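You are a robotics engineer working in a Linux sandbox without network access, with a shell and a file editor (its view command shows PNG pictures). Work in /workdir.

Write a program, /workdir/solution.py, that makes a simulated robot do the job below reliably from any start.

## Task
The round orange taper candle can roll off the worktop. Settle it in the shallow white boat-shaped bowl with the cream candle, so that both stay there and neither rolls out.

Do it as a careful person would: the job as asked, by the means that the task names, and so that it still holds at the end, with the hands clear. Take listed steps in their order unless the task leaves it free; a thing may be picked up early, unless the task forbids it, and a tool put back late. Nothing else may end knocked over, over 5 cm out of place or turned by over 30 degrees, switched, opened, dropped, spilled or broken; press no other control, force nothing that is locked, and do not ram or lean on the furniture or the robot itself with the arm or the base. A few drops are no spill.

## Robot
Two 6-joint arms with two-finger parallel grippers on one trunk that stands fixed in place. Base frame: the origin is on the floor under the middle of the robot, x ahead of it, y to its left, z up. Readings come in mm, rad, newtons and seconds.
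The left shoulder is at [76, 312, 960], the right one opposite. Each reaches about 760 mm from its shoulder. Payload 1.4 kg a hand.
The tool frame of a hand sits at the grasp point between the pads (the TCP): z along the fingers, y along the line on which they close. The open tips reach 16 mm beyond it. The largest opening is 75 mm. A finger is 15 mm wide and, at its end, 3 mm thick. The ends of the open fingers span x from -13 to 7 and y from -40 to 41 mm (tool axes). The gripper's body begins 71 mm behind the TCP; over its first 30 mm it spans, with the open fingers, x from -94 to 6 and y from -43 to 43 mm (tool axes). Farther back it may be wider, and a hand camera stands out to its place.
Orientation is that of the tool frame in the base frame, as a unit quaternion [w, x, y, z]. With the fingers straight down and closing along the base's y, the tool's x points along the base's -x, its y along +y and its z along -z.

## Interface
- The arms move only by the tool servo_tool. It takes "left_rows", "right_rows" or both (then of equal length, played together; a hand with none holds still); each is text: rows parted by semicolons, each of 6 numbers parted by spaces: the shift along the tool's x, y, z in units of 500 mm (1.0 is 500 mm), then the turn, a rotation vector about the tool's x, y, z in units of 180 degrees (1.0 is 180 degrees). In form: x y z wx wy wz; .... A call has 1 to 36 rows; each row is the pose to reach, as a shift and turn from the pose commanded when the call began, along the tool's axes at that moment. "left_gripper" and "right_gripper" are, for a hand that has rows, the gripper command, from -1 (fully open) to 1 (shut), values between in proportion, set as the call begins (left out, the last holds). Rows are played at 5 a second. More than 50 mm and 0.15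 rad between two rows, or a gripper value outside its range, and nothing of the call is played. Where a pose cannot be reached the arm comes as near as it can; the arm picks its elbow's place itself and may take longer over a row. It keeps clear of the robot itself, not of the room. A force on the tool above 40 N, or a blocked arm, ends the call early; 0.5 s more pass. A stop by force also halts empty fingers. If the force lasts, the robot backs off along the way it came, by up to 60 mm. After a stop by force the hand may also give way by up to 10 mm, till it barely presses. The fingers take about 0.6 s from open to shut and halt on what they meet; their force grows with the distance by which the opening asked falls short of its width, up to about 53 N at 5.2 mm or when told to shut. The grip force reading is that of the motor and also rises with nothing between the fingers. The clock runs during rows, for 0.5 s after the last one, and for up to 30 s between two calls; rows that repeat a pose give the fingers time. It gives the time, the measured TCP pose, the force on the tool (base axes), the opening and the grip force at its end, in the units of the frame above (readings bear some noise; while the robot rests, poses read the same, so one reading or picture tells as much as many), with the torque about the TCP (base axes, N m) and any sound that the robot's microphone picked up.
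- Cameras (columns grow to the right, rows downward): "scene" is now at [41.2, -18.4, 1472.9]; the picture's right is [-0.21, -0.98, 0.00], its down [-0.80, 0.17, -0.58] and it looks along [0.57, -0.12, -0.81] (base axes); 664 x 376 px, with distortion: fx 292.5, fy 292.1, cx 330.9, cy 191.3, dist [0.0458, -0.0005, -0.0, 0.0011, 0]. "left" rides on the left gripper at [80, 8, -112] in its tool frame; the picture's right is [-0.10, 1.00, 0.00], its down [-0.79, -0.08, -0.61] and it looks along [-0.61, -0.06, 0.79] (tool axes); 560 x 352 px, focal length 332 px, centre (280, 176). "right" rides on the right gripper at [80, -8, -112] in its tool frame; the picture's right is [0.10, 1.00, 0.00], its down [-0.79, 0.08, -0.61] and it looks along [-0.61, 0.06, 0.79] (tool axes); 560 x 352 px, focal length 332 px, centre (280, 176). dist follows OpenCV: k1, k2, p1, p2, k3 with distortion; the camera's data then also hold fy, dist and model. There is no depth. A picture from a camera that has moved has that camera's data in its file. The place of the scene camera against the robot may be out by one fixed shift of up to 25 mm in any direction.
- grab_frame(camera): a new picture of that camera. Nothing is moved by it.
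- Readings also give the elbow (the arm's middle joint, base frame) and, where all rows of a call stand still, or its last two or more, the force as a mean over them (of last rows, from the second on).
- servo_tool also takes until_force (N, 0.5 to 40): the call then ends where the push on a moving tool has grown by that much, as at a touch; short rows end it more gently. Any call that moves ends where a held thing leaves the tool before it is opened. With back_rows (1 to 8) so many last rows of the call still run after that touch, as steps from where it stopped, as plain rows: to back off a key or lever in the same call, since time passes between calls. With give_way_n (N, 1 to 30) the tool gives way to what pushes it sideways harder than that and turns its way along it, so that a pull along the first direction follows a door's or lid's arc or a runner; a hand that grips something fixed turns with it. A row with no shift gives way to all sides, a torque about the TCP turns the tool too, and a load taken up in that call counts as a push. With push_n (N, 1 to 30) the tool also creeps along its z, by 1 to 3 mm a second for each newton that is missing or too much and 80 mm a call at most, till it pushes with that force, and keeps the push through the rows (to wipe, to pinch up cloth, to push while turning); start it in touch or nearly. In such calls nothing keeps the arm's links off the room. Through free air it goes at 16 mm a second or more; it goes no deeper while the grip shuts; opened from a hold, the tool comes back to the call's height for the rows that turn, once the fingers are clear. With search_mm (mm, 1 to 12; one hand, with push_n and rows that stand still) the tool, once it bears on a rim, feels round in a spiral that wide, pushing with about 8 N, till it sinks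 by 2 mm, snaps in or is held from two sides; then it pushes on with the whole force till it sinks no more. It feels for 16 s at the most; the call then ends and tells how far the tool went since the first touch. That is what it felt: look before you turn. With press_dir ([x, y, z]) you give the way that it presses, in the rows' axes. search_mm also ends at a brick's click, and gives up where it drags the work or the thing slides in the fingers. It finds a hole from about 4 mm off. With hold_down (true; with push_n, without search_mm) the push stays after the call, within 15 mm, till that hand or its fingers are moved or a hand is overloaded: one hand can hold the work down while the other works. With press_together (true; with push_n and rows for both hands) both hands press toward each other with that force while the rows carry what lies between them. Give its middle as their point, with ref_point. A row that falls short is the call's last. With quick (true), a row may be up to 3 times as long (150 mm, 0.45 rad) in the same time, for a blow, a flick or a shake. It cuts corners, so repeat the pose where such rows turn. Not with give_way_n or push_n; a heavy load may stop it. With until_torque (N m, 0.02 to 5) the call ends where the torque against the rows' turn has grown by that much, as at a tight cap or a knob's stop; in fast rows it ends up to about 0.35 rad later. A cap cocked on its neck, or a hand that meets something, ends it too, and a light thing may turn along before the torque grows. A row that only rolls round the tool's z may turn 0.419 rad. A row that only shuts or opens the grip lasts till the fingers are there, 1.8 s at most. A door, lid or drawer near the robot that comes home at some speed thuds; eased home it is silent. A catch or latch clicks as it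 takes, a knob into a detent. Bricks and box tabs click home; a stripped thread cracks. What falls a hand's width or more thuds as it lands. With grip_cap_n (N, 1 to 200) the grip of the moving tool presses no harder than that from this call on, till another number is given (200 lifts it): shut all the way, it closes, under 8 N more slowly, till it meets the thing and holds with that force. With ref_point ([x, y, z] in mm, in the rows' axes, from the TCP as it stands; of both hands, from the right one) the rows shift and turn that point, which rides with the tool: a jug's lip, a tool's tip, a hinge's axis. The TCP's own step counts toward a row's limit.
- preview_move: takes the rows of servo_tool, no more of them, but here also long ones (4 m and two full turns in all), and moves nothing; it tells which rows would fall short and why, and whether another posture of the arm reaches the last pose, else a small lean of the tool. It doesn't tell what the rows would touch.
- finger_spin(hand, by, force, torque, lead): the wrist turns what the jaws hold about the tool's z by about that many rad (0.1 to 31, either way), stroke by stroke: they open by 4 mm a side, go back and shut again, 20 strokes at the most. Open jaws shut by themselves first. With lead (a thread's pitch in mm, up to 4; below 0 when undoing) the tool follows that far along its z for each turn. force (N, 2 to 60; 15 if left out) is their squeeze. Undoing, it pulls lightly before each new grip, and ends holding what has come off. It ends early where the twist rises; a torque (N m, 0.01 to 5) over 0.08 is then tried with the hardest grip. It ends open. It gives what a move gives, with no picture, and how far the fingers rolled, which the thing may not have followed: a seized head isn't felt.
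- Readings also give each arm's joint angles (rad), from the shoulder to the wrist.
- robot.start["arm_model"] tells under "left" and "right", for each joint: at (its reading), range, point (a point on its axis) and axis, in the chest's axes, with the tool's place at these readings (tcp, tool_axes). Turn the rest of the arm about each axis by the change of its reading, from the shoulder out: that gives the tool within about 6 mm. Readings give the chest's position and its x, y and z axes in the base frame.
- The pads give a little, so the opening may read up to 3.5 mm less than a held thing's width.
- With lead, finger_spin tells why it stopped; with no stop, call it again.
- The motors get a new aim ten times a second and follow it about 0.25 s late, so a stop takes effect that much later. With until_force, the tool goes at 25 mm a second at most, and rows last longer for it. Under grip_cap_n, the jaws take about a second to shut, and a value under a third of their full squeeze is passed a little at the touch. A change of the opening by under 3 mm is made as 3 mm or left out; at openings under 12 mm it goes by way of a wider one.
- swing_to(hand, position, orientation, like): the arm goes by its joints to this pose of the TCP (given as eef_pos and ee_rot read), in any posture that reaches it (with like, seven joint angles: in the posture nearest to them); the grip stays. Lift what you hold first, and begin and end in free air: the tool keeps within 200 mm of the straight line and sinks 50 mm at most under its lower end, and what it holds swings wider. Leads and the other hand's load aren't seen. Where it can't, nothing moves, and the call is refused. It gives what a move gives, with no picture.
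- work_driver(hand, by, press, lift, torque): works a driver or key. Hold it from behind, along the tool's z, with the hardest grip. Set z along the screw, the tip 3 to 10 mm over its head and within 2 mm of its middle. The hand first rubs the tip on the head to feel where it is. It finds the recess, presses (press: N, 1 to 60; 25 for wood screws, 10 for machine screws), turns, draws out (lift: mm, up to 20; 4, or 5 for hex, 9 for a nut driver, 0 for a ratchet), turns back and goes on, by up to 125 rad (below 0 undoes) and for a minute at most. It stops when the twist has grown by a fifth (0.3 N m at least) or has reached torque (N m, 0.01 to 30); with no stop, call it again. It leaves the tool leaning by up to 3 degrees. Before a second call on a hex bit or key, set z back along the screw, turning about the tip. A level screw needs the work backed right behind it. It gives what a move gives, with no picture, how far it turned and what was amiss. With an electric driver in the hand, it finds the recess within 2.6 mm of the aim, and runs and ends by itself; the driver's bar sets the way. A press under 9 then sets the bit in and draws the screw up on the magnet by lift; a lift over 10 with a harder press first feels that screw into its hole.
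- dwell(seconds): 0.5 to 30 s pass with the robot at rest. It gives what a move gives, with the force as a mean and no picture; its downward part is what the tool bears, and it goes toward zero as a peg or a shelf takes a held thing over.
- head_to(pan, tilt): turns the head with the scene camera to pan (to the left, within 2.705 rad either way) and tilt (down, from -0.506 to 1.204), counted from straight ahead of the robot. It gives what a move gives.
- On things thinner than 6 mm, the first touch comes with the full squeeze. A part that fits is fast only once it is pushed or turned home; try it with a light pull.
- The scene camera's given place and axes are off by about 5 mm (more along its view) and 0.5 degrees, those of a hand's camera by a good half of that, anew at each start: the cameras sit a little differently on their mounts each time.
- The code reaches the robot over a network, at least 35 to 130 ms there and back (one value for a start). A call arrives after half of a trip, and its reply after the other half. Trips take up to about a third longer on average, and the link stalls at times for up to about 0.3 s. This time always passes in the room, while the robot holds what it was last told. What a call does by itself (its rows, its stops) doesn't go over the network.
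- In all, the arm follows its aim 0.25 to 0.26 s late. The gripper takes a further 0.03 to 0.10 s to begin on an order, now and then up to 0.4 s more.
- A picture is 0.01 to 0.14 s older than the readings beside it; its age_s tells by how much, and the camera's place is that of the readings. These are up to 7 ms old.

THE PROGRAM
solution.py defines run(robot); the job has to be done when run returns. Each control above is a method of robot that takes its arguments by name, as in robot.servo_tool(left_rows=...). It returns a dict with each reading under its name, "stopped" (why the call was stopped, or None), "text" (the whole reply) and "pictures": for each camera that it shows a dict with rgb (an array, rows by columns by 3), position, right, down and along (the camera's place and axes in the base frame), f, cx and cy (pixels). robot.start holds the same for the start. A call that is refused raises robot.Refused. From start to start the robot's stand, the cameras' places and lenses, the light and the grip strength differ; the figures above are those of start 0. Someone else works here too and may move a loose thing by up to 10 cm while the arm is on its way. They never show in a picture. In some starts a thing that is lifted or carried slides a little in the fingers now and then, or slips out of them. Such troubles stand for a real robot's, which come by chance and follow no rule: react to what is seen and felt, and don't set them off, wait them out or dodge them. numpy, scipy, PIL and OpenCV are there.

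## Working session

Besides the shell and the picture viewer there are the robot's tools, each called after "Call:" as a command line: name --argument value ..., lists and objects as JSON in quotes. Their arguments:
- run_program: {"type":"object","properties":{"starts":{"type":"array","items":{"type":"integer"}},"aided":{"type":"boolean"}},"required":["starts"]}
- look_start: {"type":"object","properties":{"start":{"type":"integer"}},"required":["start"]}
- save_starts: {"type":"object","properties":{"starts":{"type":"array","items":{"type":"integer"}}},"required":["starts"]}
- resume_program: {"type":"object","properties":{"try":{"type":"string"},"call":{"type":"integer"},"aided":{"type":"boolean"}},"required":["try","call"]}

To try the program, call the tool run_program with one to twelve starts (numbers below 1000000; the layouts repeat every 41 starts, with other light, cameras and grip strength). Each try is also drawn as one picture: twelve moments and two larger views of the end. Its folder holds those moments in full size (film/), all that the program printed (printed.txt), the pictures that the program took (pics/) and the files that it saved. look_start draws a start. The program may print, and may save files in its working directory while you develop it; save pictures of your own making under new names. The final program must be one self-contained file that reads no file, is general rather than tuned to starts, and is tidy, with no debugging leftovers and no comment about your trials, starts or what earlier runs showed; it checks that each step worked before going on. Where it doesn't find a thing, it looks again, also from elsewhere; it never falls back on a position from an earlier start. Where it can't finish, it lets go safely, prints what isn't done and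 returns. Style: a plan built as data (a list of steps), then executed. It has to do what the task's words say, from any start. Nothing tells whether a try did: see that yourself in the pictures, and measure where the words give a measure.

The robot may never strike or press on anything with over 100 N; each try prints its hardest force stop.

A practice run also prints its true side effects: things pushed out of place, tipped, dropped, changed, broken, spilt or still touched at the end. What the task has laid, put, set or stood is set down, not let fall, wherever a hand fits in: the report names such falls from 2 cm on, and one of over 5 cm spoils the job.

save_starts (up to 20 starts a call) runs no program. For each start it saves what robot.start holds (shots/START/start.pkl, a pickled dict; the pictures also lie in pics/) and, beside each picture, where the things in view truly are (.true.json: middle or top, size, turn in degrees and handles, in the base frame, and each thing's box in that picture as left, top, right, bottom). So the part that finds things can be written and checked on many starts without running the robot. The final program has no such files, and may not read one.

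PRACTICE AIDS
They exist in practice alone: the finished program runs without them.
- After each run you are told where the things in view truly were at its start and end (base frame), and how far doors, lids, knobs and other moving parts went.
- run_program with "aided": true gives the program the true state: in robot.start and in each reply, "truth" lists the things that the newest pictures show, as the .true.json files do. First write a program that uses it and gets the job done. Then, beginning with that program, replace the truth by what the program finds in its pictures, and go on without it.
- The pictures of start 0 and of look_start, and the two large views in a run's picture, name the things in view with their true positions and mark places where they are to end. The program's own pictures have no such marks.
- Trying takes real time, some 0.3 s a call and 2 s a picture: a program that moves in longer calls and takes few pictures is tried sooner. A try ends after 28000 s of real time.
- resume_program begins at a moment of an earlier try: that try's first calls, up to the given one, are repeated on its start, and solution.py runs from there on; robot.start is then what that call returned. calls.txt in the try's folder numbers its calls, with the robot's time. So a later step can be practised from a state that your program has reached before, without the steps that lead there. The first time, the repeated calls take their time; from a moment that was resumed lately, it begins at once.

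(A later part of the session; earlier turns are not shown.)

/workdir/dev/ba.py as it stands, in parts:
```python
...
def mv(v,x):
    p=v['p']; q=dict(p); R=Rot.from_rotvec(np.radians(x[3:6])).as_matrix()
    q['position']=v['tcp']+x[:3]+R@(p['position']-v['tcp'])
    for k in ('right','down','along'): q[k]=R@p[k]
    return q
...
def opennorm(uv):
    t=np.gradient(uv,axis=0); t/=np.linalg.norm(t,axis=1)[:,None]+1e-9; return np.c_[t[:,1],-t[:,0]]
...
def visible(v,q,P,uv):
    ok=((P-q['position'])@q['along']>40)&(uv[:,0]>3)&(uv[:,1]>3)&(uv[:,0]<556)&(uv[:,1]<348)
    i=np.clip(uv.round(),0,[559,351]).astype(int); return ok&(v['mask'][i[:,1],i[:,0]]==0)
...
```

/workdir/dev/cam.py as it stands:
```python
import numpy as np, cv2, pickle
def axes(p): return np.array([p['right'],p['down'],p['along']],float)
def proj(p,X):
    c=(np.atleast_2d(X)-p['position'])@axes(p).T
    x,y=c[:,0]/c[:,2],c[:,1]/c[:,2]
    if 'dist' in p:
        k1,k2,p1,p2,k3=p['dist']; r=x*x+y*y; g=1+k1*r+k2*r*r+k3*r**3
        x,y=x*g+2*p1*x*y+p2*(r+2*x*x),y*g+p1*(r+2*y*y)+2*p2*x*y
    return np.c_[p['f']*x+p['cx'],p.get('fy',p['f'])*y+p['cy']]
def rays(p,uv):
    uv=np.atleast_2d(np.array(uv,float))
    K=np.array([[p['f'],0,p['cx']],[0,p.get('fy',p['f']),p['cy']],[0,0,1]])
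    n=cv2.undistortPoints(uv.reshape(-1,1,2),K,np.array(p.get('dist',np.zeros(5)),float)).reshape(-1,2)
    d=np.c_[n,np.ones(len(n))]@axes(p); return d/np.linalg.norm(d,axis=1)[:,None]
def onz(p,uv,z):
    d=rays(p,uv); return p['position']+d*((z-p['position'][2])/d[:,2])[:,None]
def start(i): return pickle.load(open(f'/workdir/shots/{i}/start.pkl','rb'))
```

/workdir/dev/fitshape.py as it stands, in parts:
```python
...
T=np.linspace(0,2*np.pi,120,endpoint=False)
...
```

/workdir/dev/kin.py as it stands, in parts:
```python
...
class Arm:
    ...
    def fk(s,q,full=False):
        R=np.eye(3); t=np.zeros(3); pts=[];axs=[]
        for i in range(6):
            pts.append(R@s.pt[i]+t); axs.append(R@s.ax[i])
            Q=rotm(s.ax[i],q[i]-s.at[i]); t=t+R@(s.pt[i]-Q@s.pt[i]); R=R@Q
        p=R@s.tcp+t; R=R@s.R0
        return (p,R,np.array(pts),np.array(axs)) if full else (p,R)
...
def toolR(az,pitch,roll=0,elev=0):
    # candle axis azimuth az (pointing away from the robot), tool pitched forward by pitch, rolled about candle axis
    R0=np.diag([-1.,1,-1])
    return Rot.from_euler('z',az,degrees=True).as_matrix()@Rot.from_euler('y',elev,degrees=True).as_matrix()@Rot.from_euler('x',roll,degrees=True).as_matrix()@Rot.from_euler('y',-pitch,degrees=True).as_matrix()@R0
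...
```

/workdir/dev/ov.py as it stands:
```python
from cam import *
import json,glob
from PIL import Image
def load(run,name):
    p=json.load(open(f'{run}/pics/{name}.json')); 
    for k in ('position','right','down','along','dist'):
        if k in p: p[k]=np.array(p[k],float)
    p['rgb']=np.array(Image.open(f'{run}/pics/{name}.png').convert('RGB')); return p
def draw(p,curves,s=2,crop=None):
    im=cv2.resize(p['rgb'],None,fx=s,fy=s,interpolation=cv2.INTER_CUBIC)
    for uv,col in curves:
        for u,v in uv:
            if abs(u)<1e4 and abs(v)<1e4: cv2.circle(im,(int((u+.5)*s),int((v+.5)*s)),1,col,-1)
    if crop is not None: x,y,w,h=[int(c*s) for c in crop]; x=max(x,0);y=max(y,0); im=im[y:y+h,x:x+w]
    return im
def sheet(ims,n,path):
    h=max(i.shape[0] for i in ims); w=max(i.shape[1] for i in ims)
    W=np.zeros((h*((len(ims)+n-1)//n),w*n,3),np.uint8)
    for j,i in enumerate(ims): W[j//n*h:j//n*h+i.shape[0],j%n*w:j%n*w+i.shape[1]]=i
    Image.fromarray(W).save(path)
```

```bash
cd /workdir/dev; cat > jo2.py <<'E'
from ba import *
from kin import Arm,rotm
s,X=pickle.load(open('ba.pkl','rb')); st=start(0)
side='right'
A=Arm(st,side); use=[(v,x) for v,x in zip(V,X) if v['cam']==side and v['j'] not in (9,10,13,33)]
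def model(v,z):
    q=np.array(v['r'][side+'_joint angles'])[[0,1,3,4,5,6]]; p0,R0,pts,ax=A.fk(q,True)
    masses=[(1,.5*(pts[1]+pts[2]),1.3),(2,.5*(pts[2]+pts[3]),.9),(3,pts[4],.4),(5,.5*(pts[5]+p0),.9)]
    tau=np.array([sum(m*np.cross((c-pts[i])/1000,[0,0,-9.8])@ax[i] for k,c,m in masses if k>=i) for i in range(6)])
    p1,R1=A.fk(q+np.radians(z[:6]+z[18:24]*tau+z[24:30]*(q-[.5,.2,1.2,1.1,1.6,0])))
    Q=Rot.from_rotvec(np.radians(z[15:18])).as_matrix(); p1=pts[1]+Q@(p1-pts[1])+z[12:15]; R1=Q@R1
    cp=R0.T@(v['p']['position']-p0); cR=R0.T@axes(v['p']).T
    return p1+R1@(cp+z[6:9]),R1@Rot.from_rotvec(np.radians(z[9:12])).as_matrix()@cR,p1-p0
for name,sd in dict(joints=[5]*6+[2]*3+[.3]*3+[.01]*18, shift=[5]*6+[2]*3+[.3]*3+[20]*3+[.01]*15, base=[5]*6+[2]*3+[.3]*3+[20]*3+[3]*3+[.01]*12, flex=[5]*6+[2]*3+[.3]*3+[.01]*6+[3]*6+[.01]*6,gain=[5]*6+[2]*3+[.3]*3+[.01]*12+[3]*6).items():
    def res(z,show=False):
        out=[]
        for v,x in use:
            pos,Rc,dp=model(v,z); m=mv(v,x); dr=Rot.from_matrix(axes(m).T@Rc.T).as_rotvec()
            e=m['position']-pos+np.cross(dr,C+[0,0,60]-pos)
            out+=[e/3,np.degrees(dr)/.7]
        return np.concatenate(out+[z/sd])
    r=least_squares(res,np.zeros(30)); print(name,r.cost,r.x.reshape(-1,6),np.mean([model(v,r.x)[2] for v,x in use],0))
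E
python3 jo2.py
```

```text
joints 131.42284253181094 [[ 0.57 -3.14  4.12 -6.51 -1.43  5.41]
 [ 2.53  0.97 -9.78  0.02 -0.31 -0.04]
 [-0.   -0.   -0.   -0.   -0.   -0.  ]
 [ 0.    0.02 -0.   -0.    0.    0.  ]
 [ 0.    0.   -0.    0.   -0.   -0.  ]] [-0.94 10.89  8.28]
shift 33.15841905327758 [[ -0.22   0.19  -0.29  -6.39  -1.64   4.31]
 [ -0.7   -0.5    0.76  -0.03   0.01   0.04]
 [-27.98  -7.46  -3.22  -0.    -0.    -0.  ]
 [ -0.     0.     0.    -0.    -0.     0.  ]
 [ -0.     0.    -0.    -0.     0.    -0.  ]] [-15.35   8.87  10.88]
base 31.29912399468869 [[  0.49   1.18  -0.28  -6.4   -2.07   4.53]
 [ -0.82  -0.41   0.47  -0.02   0.03   0.04]
 [-26.96  -9.04  -3.68   0.26  -1.04  -0.88]
 [  0.     0.     0.    -0.    -0.     0.  ]
 [ -0.     0.    -0.    -0.     0.    -0.  ]] [-15.43   8.89  10.18]
flex 81.85219973537576 [[ 1.03 -6.43  7.34 -6.73 -0.75  5.39]
 [ 1.79  0.53 -7.3   0.14 -0.04 -0.01]
 [-0.   -0.   -0.   -0.   -0.   -0.  ]
 [-0.    0.34 -0.31 -0.33  1.22  3.63]
 [ 0.    0.   -0.    0.   -0.   -0.  ]] [-5.93  9.41  7.64]
gain 76.3544690804294 [[ 0.67 -5.05  6.77 -7.53 -1.15  5.26]
 [ 1.4   0.76 -6.45  0.14 -0.05 -0.02]
 [-0.    0.   -0.   -0.   -0.   -0.  ]
 [-0.    0.    0.   -0.    0.    0.  ]
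 [ 0.85  1.65 -0.97 -0.57 -0.49 -0.35]] [-7.08  7.75  7.64]
```

```bash
cd /workdir/dev; python3 - <<E
from ov import *
L=pickle.load(open('../runs/004_start0/log.pkl','rb'))
ims=[]
for j in (22,24,25,26):
    im=(255*(L[j][1]['rgb']/255.)**.55).astype(np.uint8)[100:]; im=cv2.resize(im,None,fx=1.7,fy=1.7,interpolation=cv2.INTER_CUBIC); ims.append(im)
sheet(ims,2,'../pics/z.png')
E
```

```text
(no output)
```

View /workdir/pics/z.png

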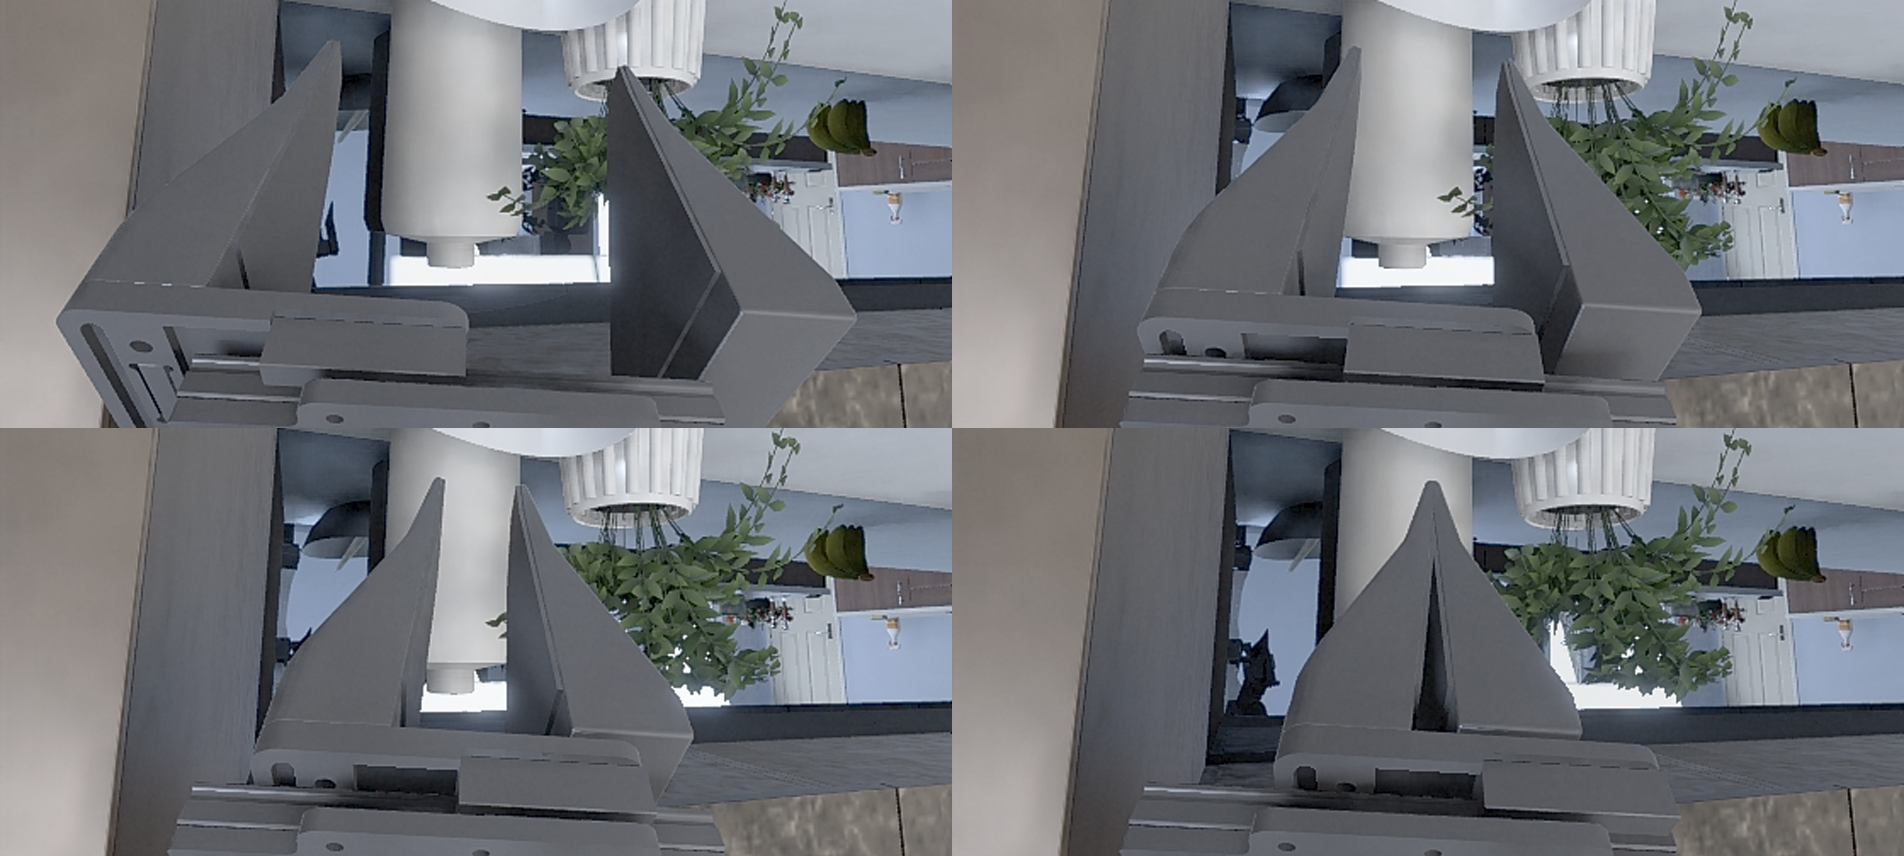

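```bash
cd /workdir/dev; python3 - <<E
from ov import *
np.set_printoptions(precision=1,suppress=True)
p=dict(position=np.array([80,-8,-112.]),right=[.1,.995,0],down=[-.79,.079,-.61],along=[-.605,.0605,.793],f=332,cx=280,cy=176)
def tri(obs,sgn):
    A=np.zeros((3,3));b=np.zeros(3)
    for gap,(x,y) in obs:
        d=rays(p,[(x%952)/1.7-.5,(y%428)/1.7+100-.5])[0]; M=np.eye(3)-np.outer(d,d); A+=M; b+=M@(p['position']-[0,sgn*gap/2,0])
    return np.linalg.solve(A,b)
print('tipR',tri([(75,(624,65)),(38,(1508,60)),(19,(521,484))],1))
print('tipL',tri([(75,(334,41)),(38,(1356,47)),(19,(440,479))],-1))
print('R outer corner',tri([(75,(857,318)),(38,(1700,312)),(19,(693,738))],1))
print('R inner corner',tri([(75,(742,312)),(38,(1584,304)),(19,(575,733))],1))
print('R pad corner',tri([(75,(718,272)),(38,(1565,266)),(19,(562,690))],1))
print('L outer',tri([(75,(57,320)),(38,(1138,328)),(19,(251,765))],-1))
print('L outer2',tri([(75,(85,281)),(38,(1155,289)),(19,(268,719))],-1))
print('L bracket end',tri([(75,(468,317)),(38,(1537,322)),(19,(640,755))],-1))
print('R far edge',tri([(75,(608,100)),(38,(1497,92)),(19,(511,516))],1))
E
```

```text
tipR [ 5.8  1.7 19.1]
tipL [ 4.6 -0.9 20.4]
R outer corner [  5.1  25.2 -57. ]
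R inner corner [  4.3   6.  -56.6]
R pad corner [  4.2   4.7 -48.4]
L outer [  1.9 -24.4 -63.8]
L outer2 [  1.9 -24.3 -56.5]
L bracket end [  2.4  35.9 -59.1]
R far edge [-6.3  0.9 21.2]
```

```bash
cd /workdir/dev; cat > wall.py <<'E'
from ba import *
s,X=pickle.load(open('ba.pkl','rb'))
for v,x in zip(V,X):
    if v['j'] not in (7,8,9,11,12,17,19,22,27,28,29,34,35,36): continue
    q=mv(v,x); g=gaussian_filter(np.log(v['p']['rgb'].astype(float).mean(2)+10),.7); best=[]
    for y in np.arange(-330,-260,1.):
        P=np.c_[np.arange(370,950,5.),np.full(116,y),np.full(116,920)]; uv=proj(q,P); ok=visible(v,q,P,uv); nr=opennorm(uv)
        f=lambda u:map_coordinates(g,[u[:,1],u[:,0]],order=1)
        best.append(((np.clip(np.abs(f(uv+nr)-f(uv-nr)),0,.8)*ok).sum(),y))
    print(v['j'],max(best))
E
python3 wall.py
cat > feas.py <<'E'
import numpy as np, pickle, sys
from scipy.spatial import cKDTree
from scipy.spatial.transform import Rotation as Rot
from kin import Arm,toolR
np.set_printoptions(precision=1,suppress=True,linewidth=170)
st=pickle.load(open('../shots/1/start.pkl','rb'))
t=np.linspace(0,2*np.pi,220,endpoint=False)
def prof(r0,p,q,h): return r0+(1-r0)*(1-(1-h)**p)**(1/q)
H=np.r_[np.linspace(0,1,45)**1.8]
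S=[np.c_[154*np.cos(t)*prof(.32,1.43,2.53,h),107*np.sin(t)*prof(.47,.94,2.69,h),(94-12*np.sin(t)**2)*h] for h in H]
S+=[S[0]*f for f in np.linspace(0,1,10)]
tree=cKDTree(np.concatenate(S))
def seg(P,a,b):
    d=b-a; f=np.clip((P-a)@d/(d@d),0,1); return np.linalg.norm(P-a-f[...,None]*d,axis=-1),f
SS=[0,60,140,180,229,240]; RR=[10,10,9,7.8,5.7,2]
ca,cb=np.array([42.3,-33,15]),np.array([-140,88,114.])
def dcream(P):
    d,f=seg(P,ca,cb); return d-np.interp(f*240,SS,RR)
def hand(g):
    o=[]
    for z,th,xb in [(14,3,-11),(7,4,-13),(0,5,-17),(-8,7,-25),(-17,10,-35),(-27,14,-47),(-38,18,-60),(-50,23,-75),(-57,25,-90)]:
        for x in np.linspace(4,xb,int((4-xb)/10)+2):
            for s in (-1,1): o.append((x,s*(g/2+th-2),z,2))
    for x in np.linspace(0,-88,8):
        for z,w in ((-68,44),(-82,37),(-95,37)):
            for y in (-w,w)+((-20,0,20) if x==0 else ()): o.append((x,y,z,6))
    o+=[(-44,0,-125,34),(-44,0,-160,34),(-75,0,-175,36),(-50,0,-210,40),(-44,0,-240,42),(87,-8,-121,21)]+[(x,-5,-124,9) for x in range(-5,75,13)]
    return np.array(o,float)
def rest(u,v,az):
    d=np.array([np.cos(np.radians(az)),np.sin(np.radians(az)),0]); s=np.linspace(5,236,34); r=np.interp(s,SS,RR)
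    z=np.arange(110,10,-1.); P=np.array([u,v,0])+(120-s)[:,None]*d+z[:,None,None]*[0,0,1]
    db=(tree.query(P[:,[0,-2,-1]])[0]-r[[0,-2,-1]]-3).min(1); dc=(dcream(P)-r).min(1)
    k=np.argmax(np.minimum(db,dc)<0); return z[k],db[k],dc[k]
if __name__=='__main__':
    for az in (-35,-30,-25,-20,-15,-10,-5,0,5,10,20):
        r=[(rest(u,v,az),u,v) for u in range(-30,25,4) for v in range(-60,5,3)]
        print(az,min(r))
E
python3 feas.py
```

```text
7 (np.float64(25.441218068383836), np.float64(-279.0))
8 (np.float64(29.087100426499124), np.float64(-277.0))
9 (np.float64(34.173856241374075), np.float64(-282.0))
11 (np.float64(24.793459871214104), np.float64(-275.0))
12 (np.float64(15.031905388179732), np.float64(-280.0))
17 (np.float64(11.645893262566116), np.float64(-282.0))
19 (np.float64(20.660191060968124), np.float64(-275.0))
22 (np.float64(13.904874272761077), np.float64(-283.0))
27 (np.float64(25.89586629792531), np.float64(-278.0))
28 (np.float64(21.022065779854277), np.float64(-275.0))
29 (np.float64(17.17607915843297), np.float64(-283.0))
34 (np.float64(27.23871700752203), np.float64(-263.0))
35 (np.float64(6.052482976838826), np.float64(-273.0))
36 (np.float64(17.26462553742877), np.float64(-275.0))
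-35 ((np.float64(11.0), np.float64(-0.8875529795227379), np.float64(16.582344298685435)), 10, -54)
-30 ((np.float64(11.0), np.float64(-0.267895183113251), np.float64(0.883993835383448)), 18, -42)
-25 ((np.float64(11.0), np.float64(-0.5076197036976131), np.float64(14.051679461219265)), 22, -60)
-20 ((np.float64(12.0), np.float64(-0.8084793576862745), np.float64(7.536396399252528)), 22, -54)
-15 ((np.float64(14.0), np.float64(-0.6728243377712788), np.float64(3.29283454594829)), 22, -51)
-10 ((np.float64(18.0), np.float64(-0.6062251652187589), np.float64(2.0002205545600713)), 22, -51)
-5 ((np.float64(31.0), np.float64(-0.5632092093848513), np.float64(13.378410328726082)), 22, -60)
0 ((np.float64(45.0), np.float64(-0.3193091878517702), np.float64(-0.014627808527833963)), -6, -27)
5 ((np.float64(29.0), np.float64(-0.4202892119119106), np.float64(0.2592817893140662)), -30, -54)
10 ((np.float64(28.0), np.float64(-0.535066891168757), np.float64(-0.3260849816355993)), -26, -60)
20 ((np.float64(32.0), np.float64(0.9255027487672738), np.float64(-0.6520986082246818)), -6, -60)
```

```bash
cd /workdir/dev; cat >> feas.py <<'E'
E
python3 - <<'E'
s=open('feas.py').read()
s=s[:s.index("def rest(")]
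s+='''
def rest(u,v,az,el=0):
    a,e=np.radians([az,el]); d=np.array([np.cos(a)*np.cos(e),np.sin(a)*np.cos(e),-np.sin(e)]); s=np.linspace(5,236,34); r=np.interp(s,SS,RR)
    z=np.arange(130,10,-1.); P=np.array([u,v,0])+(120-s)[:,None]*d+z[:,None,None]*[0,0,1]
    if np.hypot(P[0,:,0]/150,P[0,:,1]/103).max()>.96: return 999,0,0
    db=(tree.query(P[:,[0,-2,-1]])[0]-r[[0,-2,-1]]-3).min(1); dc=(dcream(P)-r).min(1)
    k=np.argmax(np.minimum(db,dc)<0); return int(z[k]),round(float(db[k])),round(float(dc[k]))
class BArm(Arm):
    def bfk(s,q):
        N=len(q); R=np.tile(np.eye(3),(N,1,1)); t=np.zeros((N,3)); pts=[];axs=[]
        for i in range(6):
            pts.append(R@s.pt[i]+t); axs.append(R@s.ax[i]); Q=Rot.from_rotvec((q[:,i]-s.at[i])[:,None]*s.ax[i]).as_matrix()
            t=t+np.einsum('nij,nj->ni',R,s.pt[i]-Q@s.pt[i]); R=R@Q
        return R@s.tcp+t,R@s.R0,np.stack(pts,1),np.stack(axs,1)
    def bik(s,p,R,lo,hi):
        q=np.tile([.3,.6,1.,.8,1.57,0],(len(p),1))
        for _ in range(25):
            pp,RR,pts,axs=s.bfk(q); e=np.c_[p-pp,200*Rot.from_matrix(R@RR.transpose(0,2,1)).as_rotvec()]
            Jt=np.concatenate([np.cross(axs,pp[:,None]-pts),200*axs],2)
            dq=np.linalg.solve(Jt@Jt.transpose(0,2,1)+25*np.eye(6),Jt@e[...,None])[...,0]
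            q=np.clip(q+dq*np.minimum(1,.4/(np.abs(dq).max(1,keepdims=True)+1e-9)),lo,hi)
        return q,np.linalg.norm(e,axis=1)
if __name__=='__main__':
    A=BArm(st,'right'); lo=A.rng[:,0]+.08; hi=A.rng[:,1]-.08; lo[2]=.6
    RZ=Rot.from_euler('z',52.5,degrees=True).as_matrix(); Hs=hand(28)
    for az in (-40,-35,-30,-25,-20,-15,-10,0,10):
        (z,db,dc),u,v=min((rest(u,v,az),u,v) for u in range(-24,25,4) for v in range(-54,5,3))
        print('az',az,'rest',u,v,z,db,dc)
        if z>200: continue
        d=np.array([np.cos(np.radians(az)),np.sin(np.radians(az)),0])
        G=[(o,th,ro) for o in range(-90,31,10) for th in range(10,61,5) for ro in range(-45,21,5)]
        Rl=np.array([toolR(az,th,ro) for o,th,ro in G]); pl=np.array([[u,v,z+6]+o*d for o,th,ro in G])-5*Rl[:,:,2]
        P=pl[:,None]+np.einsum('nij,kj->nki',Rl,Hs[:,:3])
        cl=np.c_[(tree.query(P)[0]-Hs[:,3]).min(1),(dcream(P)-Hs[:,3]).min(1),((P@RZ.T)[...,1]+170-Hs[:,3]).min(1),[112*np.cos(np.radians(g[1]))-80*np.sin(np.radians(g[1]))+14-21 for g in G]]
        for B in ((585,-108),(635,-208),(635,-158),(685,-208),(685,-158)):
            q,e=A.bik(pl@RZ.T+[*B,920],RZ@Rl,lo,hi); sc=np.where(e<1,cl.min(1),-99); k=np.argmax(sc)
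            print('    ',B,G[k],cl[k],q[k])
'''
open('feas.py','w').write(s)
E
time python3 feas.py
```

```text
az -40 rest 0 3 80 0 0
     (585, -108) (10, 40, -45) [ 19.4  20.9 143.5  27.4] [ 0.6  0.9  0.6  0.9  2.4 -0.2]
     (635, -208) (10, 40, -45) [ 19.4  20.9 143.5  27.4] [ 0.4  0.8  0.8  0.7  2.3 -0.4]
     (635, -158) (0, 40, -45) [ 17.1  17.4 141.4  27.4] [ 0.5  1.   0.6  0.8  2.3 -0.4]
     (685, -208) (-30, 45, -30) [ 20.5  13.4 118.4  15.6] [ 0.3  0.8  0.9  0.6  2.  -0.3]
     (685, -158) (-30, 45, -30) [ 20.5  13.4 118.4  15.6] [ 0.4  0.9  0.6  0.8  2.  -0.3]
az -35 rest -24 -12 75 0 1
     (585, -108) (10, 35, 15) [17.8 17.3 17.5 38.9] [0.2 0.8 0.6 1.1 1.3 0.1]
     (635, -208) (0, 30, -45) [ 30.5   9.4 119.9  50. ] [ 0.3  0.9  0.7  0.9  2.2 -0.4]
     (635, -158) (-20, 45, 10) [24.8  8.7 19.1 15.6] [ 0.1  0.6  1.1  0.7  1.3 -0. ]
     (685, -208) (-20, 45, -5) [26.2  5.2 66.  15.6] [ 0.1  0.9  0.7  0.8  1.5 -0.2]
     (685, -158) (-30, 45, 10) [34.4  4.7 16.1 15.6] [ 0.1  0.9  0.6  0.9  1.3 -0. ]
az -30 rest -20 -12 63 0 1
     (585, -108) (10, 35, 5) [ 8.3  8.  50.5 38.9] [ 0.3  0.8  0.6  1.   1.4 -0. ]
     (635, -208) (-10, 50, 10) [10.5  3.   9.3  3.7] [ 0.   0.6  1.2  0.5  1.2 -0.1]
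     (635, -158) (-10, 50, 10) [10.5  3.   9.3  3.7] [ 0.1  0.6  1.2  0.5  1.2 -0.1]
     (685, -208) (-10, 50, 10) [10.5  3.   9.3  3.7] [ 0.   0.9  0.7  0.8  1.2 -0.1]
     (685, -158) (-10, 50, 10) [10.5  3.   9.3  3.7] [ 0.1  0.9  0.6  0.7  1.2 -0.1]
az -25 rest -20 -15 56 0 4
     (585, -108) (-90, 20, 10) [15.7  5.5  4.1 70.9] [ 0.2  0.7  0.9  1.3  1.3 -0.2]
     (635, -208) (-90, 25, 5) [15.4  2.6  8.4 60.7] [-0.   0.8  0.7  1.3  1.3 -0.4]
     (635, -158) (-90, 25, 5) [15.4  2.6  8.4 60.7] [ 0.1  0.8  0.7  1.3  1.3 -0.3]
     (685, -208) (-90, 50, -40) [-0.8  0.4 14.8  3.7] [ 0.1  0.4  1.8 -0.   1.7 -0.8]
     (685, -158) (-90, 50, -40) [-0.8  0.4 14.8  3.7] [ 0.3  0.4  1.7 -0.   1.8 -0.7]
az -20 rest -16 -15 50 1 0
     (585, -108) (-90, 20, 0) [19.5  4.3  5.  70.9] [ 0.3  0.7  1.   1.2  1.5 -0.3]
     (635, -208) (-70, 30, 5) [21.1  4.4  3.7 50. ] [-0.   0.8  0.7  1.2  1.2 -0.5]
     (635, -158) (-70, 30, 5) [21.1  4.4  3.7 50. ] [ 0.1  0.8  0.7  1.2  1.3 -0.4]
     (685, -208) (-80, 50, -45) [-0.3  1.5  6.1  3.7] [ 0.1  0.4  1.8 -0.1  1.7 -0.9]
     (685, -158) (-80, 50, -45) [-0.3  1.5  6.1  3.7] [ 0.3  0.4  1.7 -0.1  1.8 -0.8]
az -15 rest -16 -18 47 0 -1
     (585, -108) (-80, 15, -5) [25.   6.8  6.2 80.5] [ 0.3  0.8  0.6  1.4  1.6 -0.4]
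     (635, -208) (-50, 30, -5) [33.2  3.8  8.9 50. ] [ 0.   0.8  0.7  1.1  1.3 -0.6]
     (635, -158) (-50, 30, -5) [33.2  3.8  8.9 50. ] [ 0.1  0.9  0.6  1.1  1.4 -0.5]
     (685, -208) (-40, 45, -5) [20.7 -1.   4.9 15.6] [-0.   0.9  0.7  0.8  1.2 -0.5]
     (685, -158) (-40, 45, -5) [20.7 -1.   4.9 15.6] [ 0.1  0.9  0.7  0.8  1.2 -0.5]
az -10 rest -12 -24 46 0 2
     (585, -108) (-40, 25, -5) [24.4  7.1  7.7 60.7] [ 0.3  0.9  0.6  1.2  1.4 -0.5]
     (635, -208) (-50, 25, -15) [29.9  4.6 10.9 60.7] [ 0.1  0.9  0.7  1.1  1.5 -0.7]
     (635, -158) (-30, 35, -10) [10.3  3.8  8.6 38.9] [ 0.2  0.9  0.7  1.   1.4 -0.6]
     (685, -208) (30, 45, -30) [-0.5 -1.7 48.4 15.6] [ 0.2  1.   0.6  0.6  1.5 -0.8]
     (685, -158) (30, 45, -35) [-0.6 -1.8 50.2 15.6] [ 0.3  1.   0.7  0.5  1.6 -0.8]
az 0 rest -4 -30 45 0 2
     (585, -108) (-40, 20, -20) [24.7  8.9 10.7 70.9] [ 0.3  0.8  0.8  1.1  1.7 -0.7]
     (635, -208) (-20, 25, -25) [ 9.7  3.5 22.4 60.7] [ 0.1  0.9  0.7  1.   1.6 -0.9]
     (635, -158) (-30, 30, -20) [ 8.1  6.2  3.1 50. ] [ 0.2  0.9  0.6  1.   1.5 -0.8]
     (685, -208) (30, 45, -35) [-0.2 -0.5 37.5 15.6] [ 0.1  1.   0.7  0.5  1.4 -0.9]
     (685, -158) (30, 45, -35) [-0.2 -0.5 37.5 15.6] [ 0.2  1.   0.6  0.6  1.4 -0.9]
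az 10 rest 8 -24 47 0 -1
     (585, -108) (30, 35, -20) [16.4 11.2 45.  38.9] [ 0.4  0.9  0.7  0.9  1.4 -0.8]
     (635, -208) (30, 40, -30) [10.7 10.  42.6 27.4] [ 0.2  0.8  1.   0.6  1.3 -1. ]
     (635, -158) (30, 40, -30) [10.7 10.  42.6 27.4] [ 0.3  0.8  0.9  0.6  1.3 -0.9]
     (685, -208) (30, 40, -40) [12.7  8.3 45.6 27.4] [ 0.2  0.9  0.8  0.5  1.4 -1.1]
     (685, -158) (30, 40, -40) [12.7  8.3 45.6 27.4] [ 0.3  1.   0.6  0.6  1.4 -1. ]
real	1m10.975s
user	1m11.044s
sys	0m0.120s
```

```bash
cd /workdir/dev; cat > feas2.py <<'E'
from feas import *
from scipy.ndimage import distance_transform_edt, map_coordinates
import os
O=np.array([-230,-180,-10.])
if os.path.exists('grid.npy'): G=np.load('grid.npy')
else:
    g=np.stack(np.meshgrid(np.arange(0,461,4.),np.arange(0,361,4.),np.arange(0,181,4.),indexing='ij'),-1)+O
    G=tree.query(g,distance_upper_bound=60)[0].clip(0,60); np.save('grid.npy',G)
def dbowl(P): return map_coordinates(G,np.moveaxis((P-O)/4,-1,0),order=1,cval=60)
A=BArm(st,'right'); lo=A.rng[:,0]+.08; hi=A.rng[:,1]-.08; lo[2]=.6
RZ=Rot.from_euler('z',52.5,degrees=True).as_matrix(); Hs=hand(28); sa=np.linspace(5,236,24); ra=np.interp(sa,SS,RR)
def Rs(az,el,ro,th): return (Rot.from_euler('ZYX',np.c_[az,el,ro],degrees=True)*Rot.from_euler('y',-th[:,None],degrees=True)).as_matrix()@np.diag([-1.,1,-1])
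def ev(X,B,pick,flip=1):
    u,v,z,az,el,off,th,ro=X.T; d=Rot.from_euler('ZY',np.c_[az,el],degrees=True).apply([1,0,0]); c=X[:,:3]
    Cn=c[:,None]+flip*(120-sa)[None,:,None]*d[:,None]
    gap=np.minimum((dbowl(Cn)-ra-3).min(1),(dcream(Cn)-ra).min(1))
    gap=np.minimum(gap,(1-np.hypot(Cn[...,0]/150,Cn[...,1]/103).max(1))*100)
    R=Rs(az,el,ro,th); p=c+off[:,None]*d-5*R[:,:,2]; P=p[:,None]+np.einsum('nij,kj->nki',R,Hs[:,:3]); Pw=P@RZ.T
    up=np.min([(dbowl(P+[0,0,k])-Hs[:,3]).min(1) for k in (0,15,30)],0)
    upc=np.min([(dcream(P+[0,0,k])-Hs[:,3]).min(1) for k in (0,15,30)],0)
    own=(np.linalg.norm(P[:,None,-8]-Cn,axis=2)-21-ra).min(1)
    q,e=A.bik(p@RZ.T+[*B,920],RZ@R,lo,hi)
    if pick:
        z0=np.zeros(len(X)); Rp=Rs(z0,z0,z0+8,th); e=e+A.bik(np.c_[B[0]-160+off,z0+B[1]+257,z0+935],Rp,lo,hi)[1]
    cl=np.c_[up,upc,(Pw[...,1]+170-Hs[:,3]).min(1),own+5,(np.hypot(Pw[...,0]-125,Pw[...,1]-191)-85-Hs[:,3]).min(1)]
    return cl.min(1)-3*np.maximum(0,2-gap)-2*e,cl,q,gap
def opt(B,pick,zmax,lo_,hi_,flip=1,seed=0):
    rng=np.random.default_rng(seed); L=np.array(lo_,float); U=np.array(hi_,float); U[2]=zmax
    X=rng.uniform(L,U,(1500,8))
    for k in range(22):
        s=ev(X,B,pick,flip)[0]; E=X[np.argsort(-s)[:25]]
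        X=np.r_[E,np.clip(E[rng.integers(0,25,300)]+.6*(E[rng.integers(0,25,300)]-E[rng.integers(0,25,300)])+rng.normal(size=(300,8))*(U-L)*.06*.85**k,L,U)]
    s,cl,q,gap=ev(E[:1],B,pick,flip); return s[0].round(1),E[0],cl[0],q[0]
if __name__=='__main__':
    for B in ((635,-208),(685,-158)):
        for pick in (1,0):
            for name,l,h in [('near',[-30,-50,40,-40,-15,-95,0,-60],[30,20,60,5,20,-10,60,20]),('far',[-30,-50,40,-5,-15,-20,0,-70],[30,20,60,60,20,90,60,20]),('back',[-30,-50,40,170,-15,-90,-30,-20],[30,20,60,240,20,90,40,70])]:
                if name=='back' and pick: continue
                print(B,pick,name,*opt(B,pick,60,l,h),flush=True)
E
time python3 feas2.py
```

```text
(635, -208) 1 near 15.4 [-19.8 -37.   60.   -6.2   5.8 -10.2  33.7 -23.7] [ 16.3  15.4  15.7  48.4 115.3] [ 0.1  0.9  0.6  1.   1.5 -0.8]
(635, -208) 1 far 18.0 [ 20.4 -26.   59.7   9.9 -12.5  38.   36.7 -28.6] [18.  33.1 55.3 27.8 72. ] [ 0.1  0.8  1.   0.4  1.2 -0.9]
(635, -208) 0 near 15.1 [-16.7 -36.8  59.8  -6.2   3.5 -14.1  32.  -22.8] [ 15.1  15.1  15.6  53.1 116.1] [ 0.1  0.9  0.6  1.   1.5 -0.8]
(635, -208) 0 far 18.0 [ 15.8 -15.8  60.   15.6  -9.3  42.7  28.8 -33.4] [18.  36.6 67.9 46.7 59.9] [ 0.2  0.8  0.9  0.6  1.3 -1. ]
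(635, -208) 0 back 18.0 [ -4.3 -15.7  60.  195.3 -15.   78.   -1.8  29. ] [ 18.   24.7  18.5 103.7 116.5] [0.1 0.8 0.7 1.3 2.  1.9]
(685, -158) 1 near 9.4 [-25.2 -26.4  59.9 -16.9   2.8 -14.8  51.3  -6. ] [ 10.3   9.4   9.4  33.9 153.5] [ 0.1  1.   0.6  0.8  1.2 -0.4]
(685, -158) 1 far 8.6 [  7.5  -9.2  60.    2.3   3.5  20.   47.2 -37.6] [ 8.6 11.4 47.1  8.6 92.8] [ 0.3  0.9  0.8  0.5  1.4 -0.9]
(685, -158) 0 near 8.9 [-26.7 -25.2  59.7 -16.    6.3 -11.7  54.9  -7. ] [  9.4   8.9   8.9  30.2 153. ] [ 0.1  1.   0.6  0.8  1.2 -0.5]
(685, -158) 0 far 18.0 [ 11.  -15.1  57.7  15.1  -8.7  50.5  34.9 -42.3] [18.  25.3 68.8 32.  68.7] [ 0.3  1.   0.7  0.4  1.4 -1. ]
(685, -158) 0 back 18.0 [  0.3 -15.4  60.  205.5 -15.   86.5   6.1  42.3] [ 18.   18.5  21.5  91.3 134.1] [0.2 0.9 0.6 1.  2.1 1.7]
real	0m17.411s
user	0m17.245s
sys	0m0.214s
```

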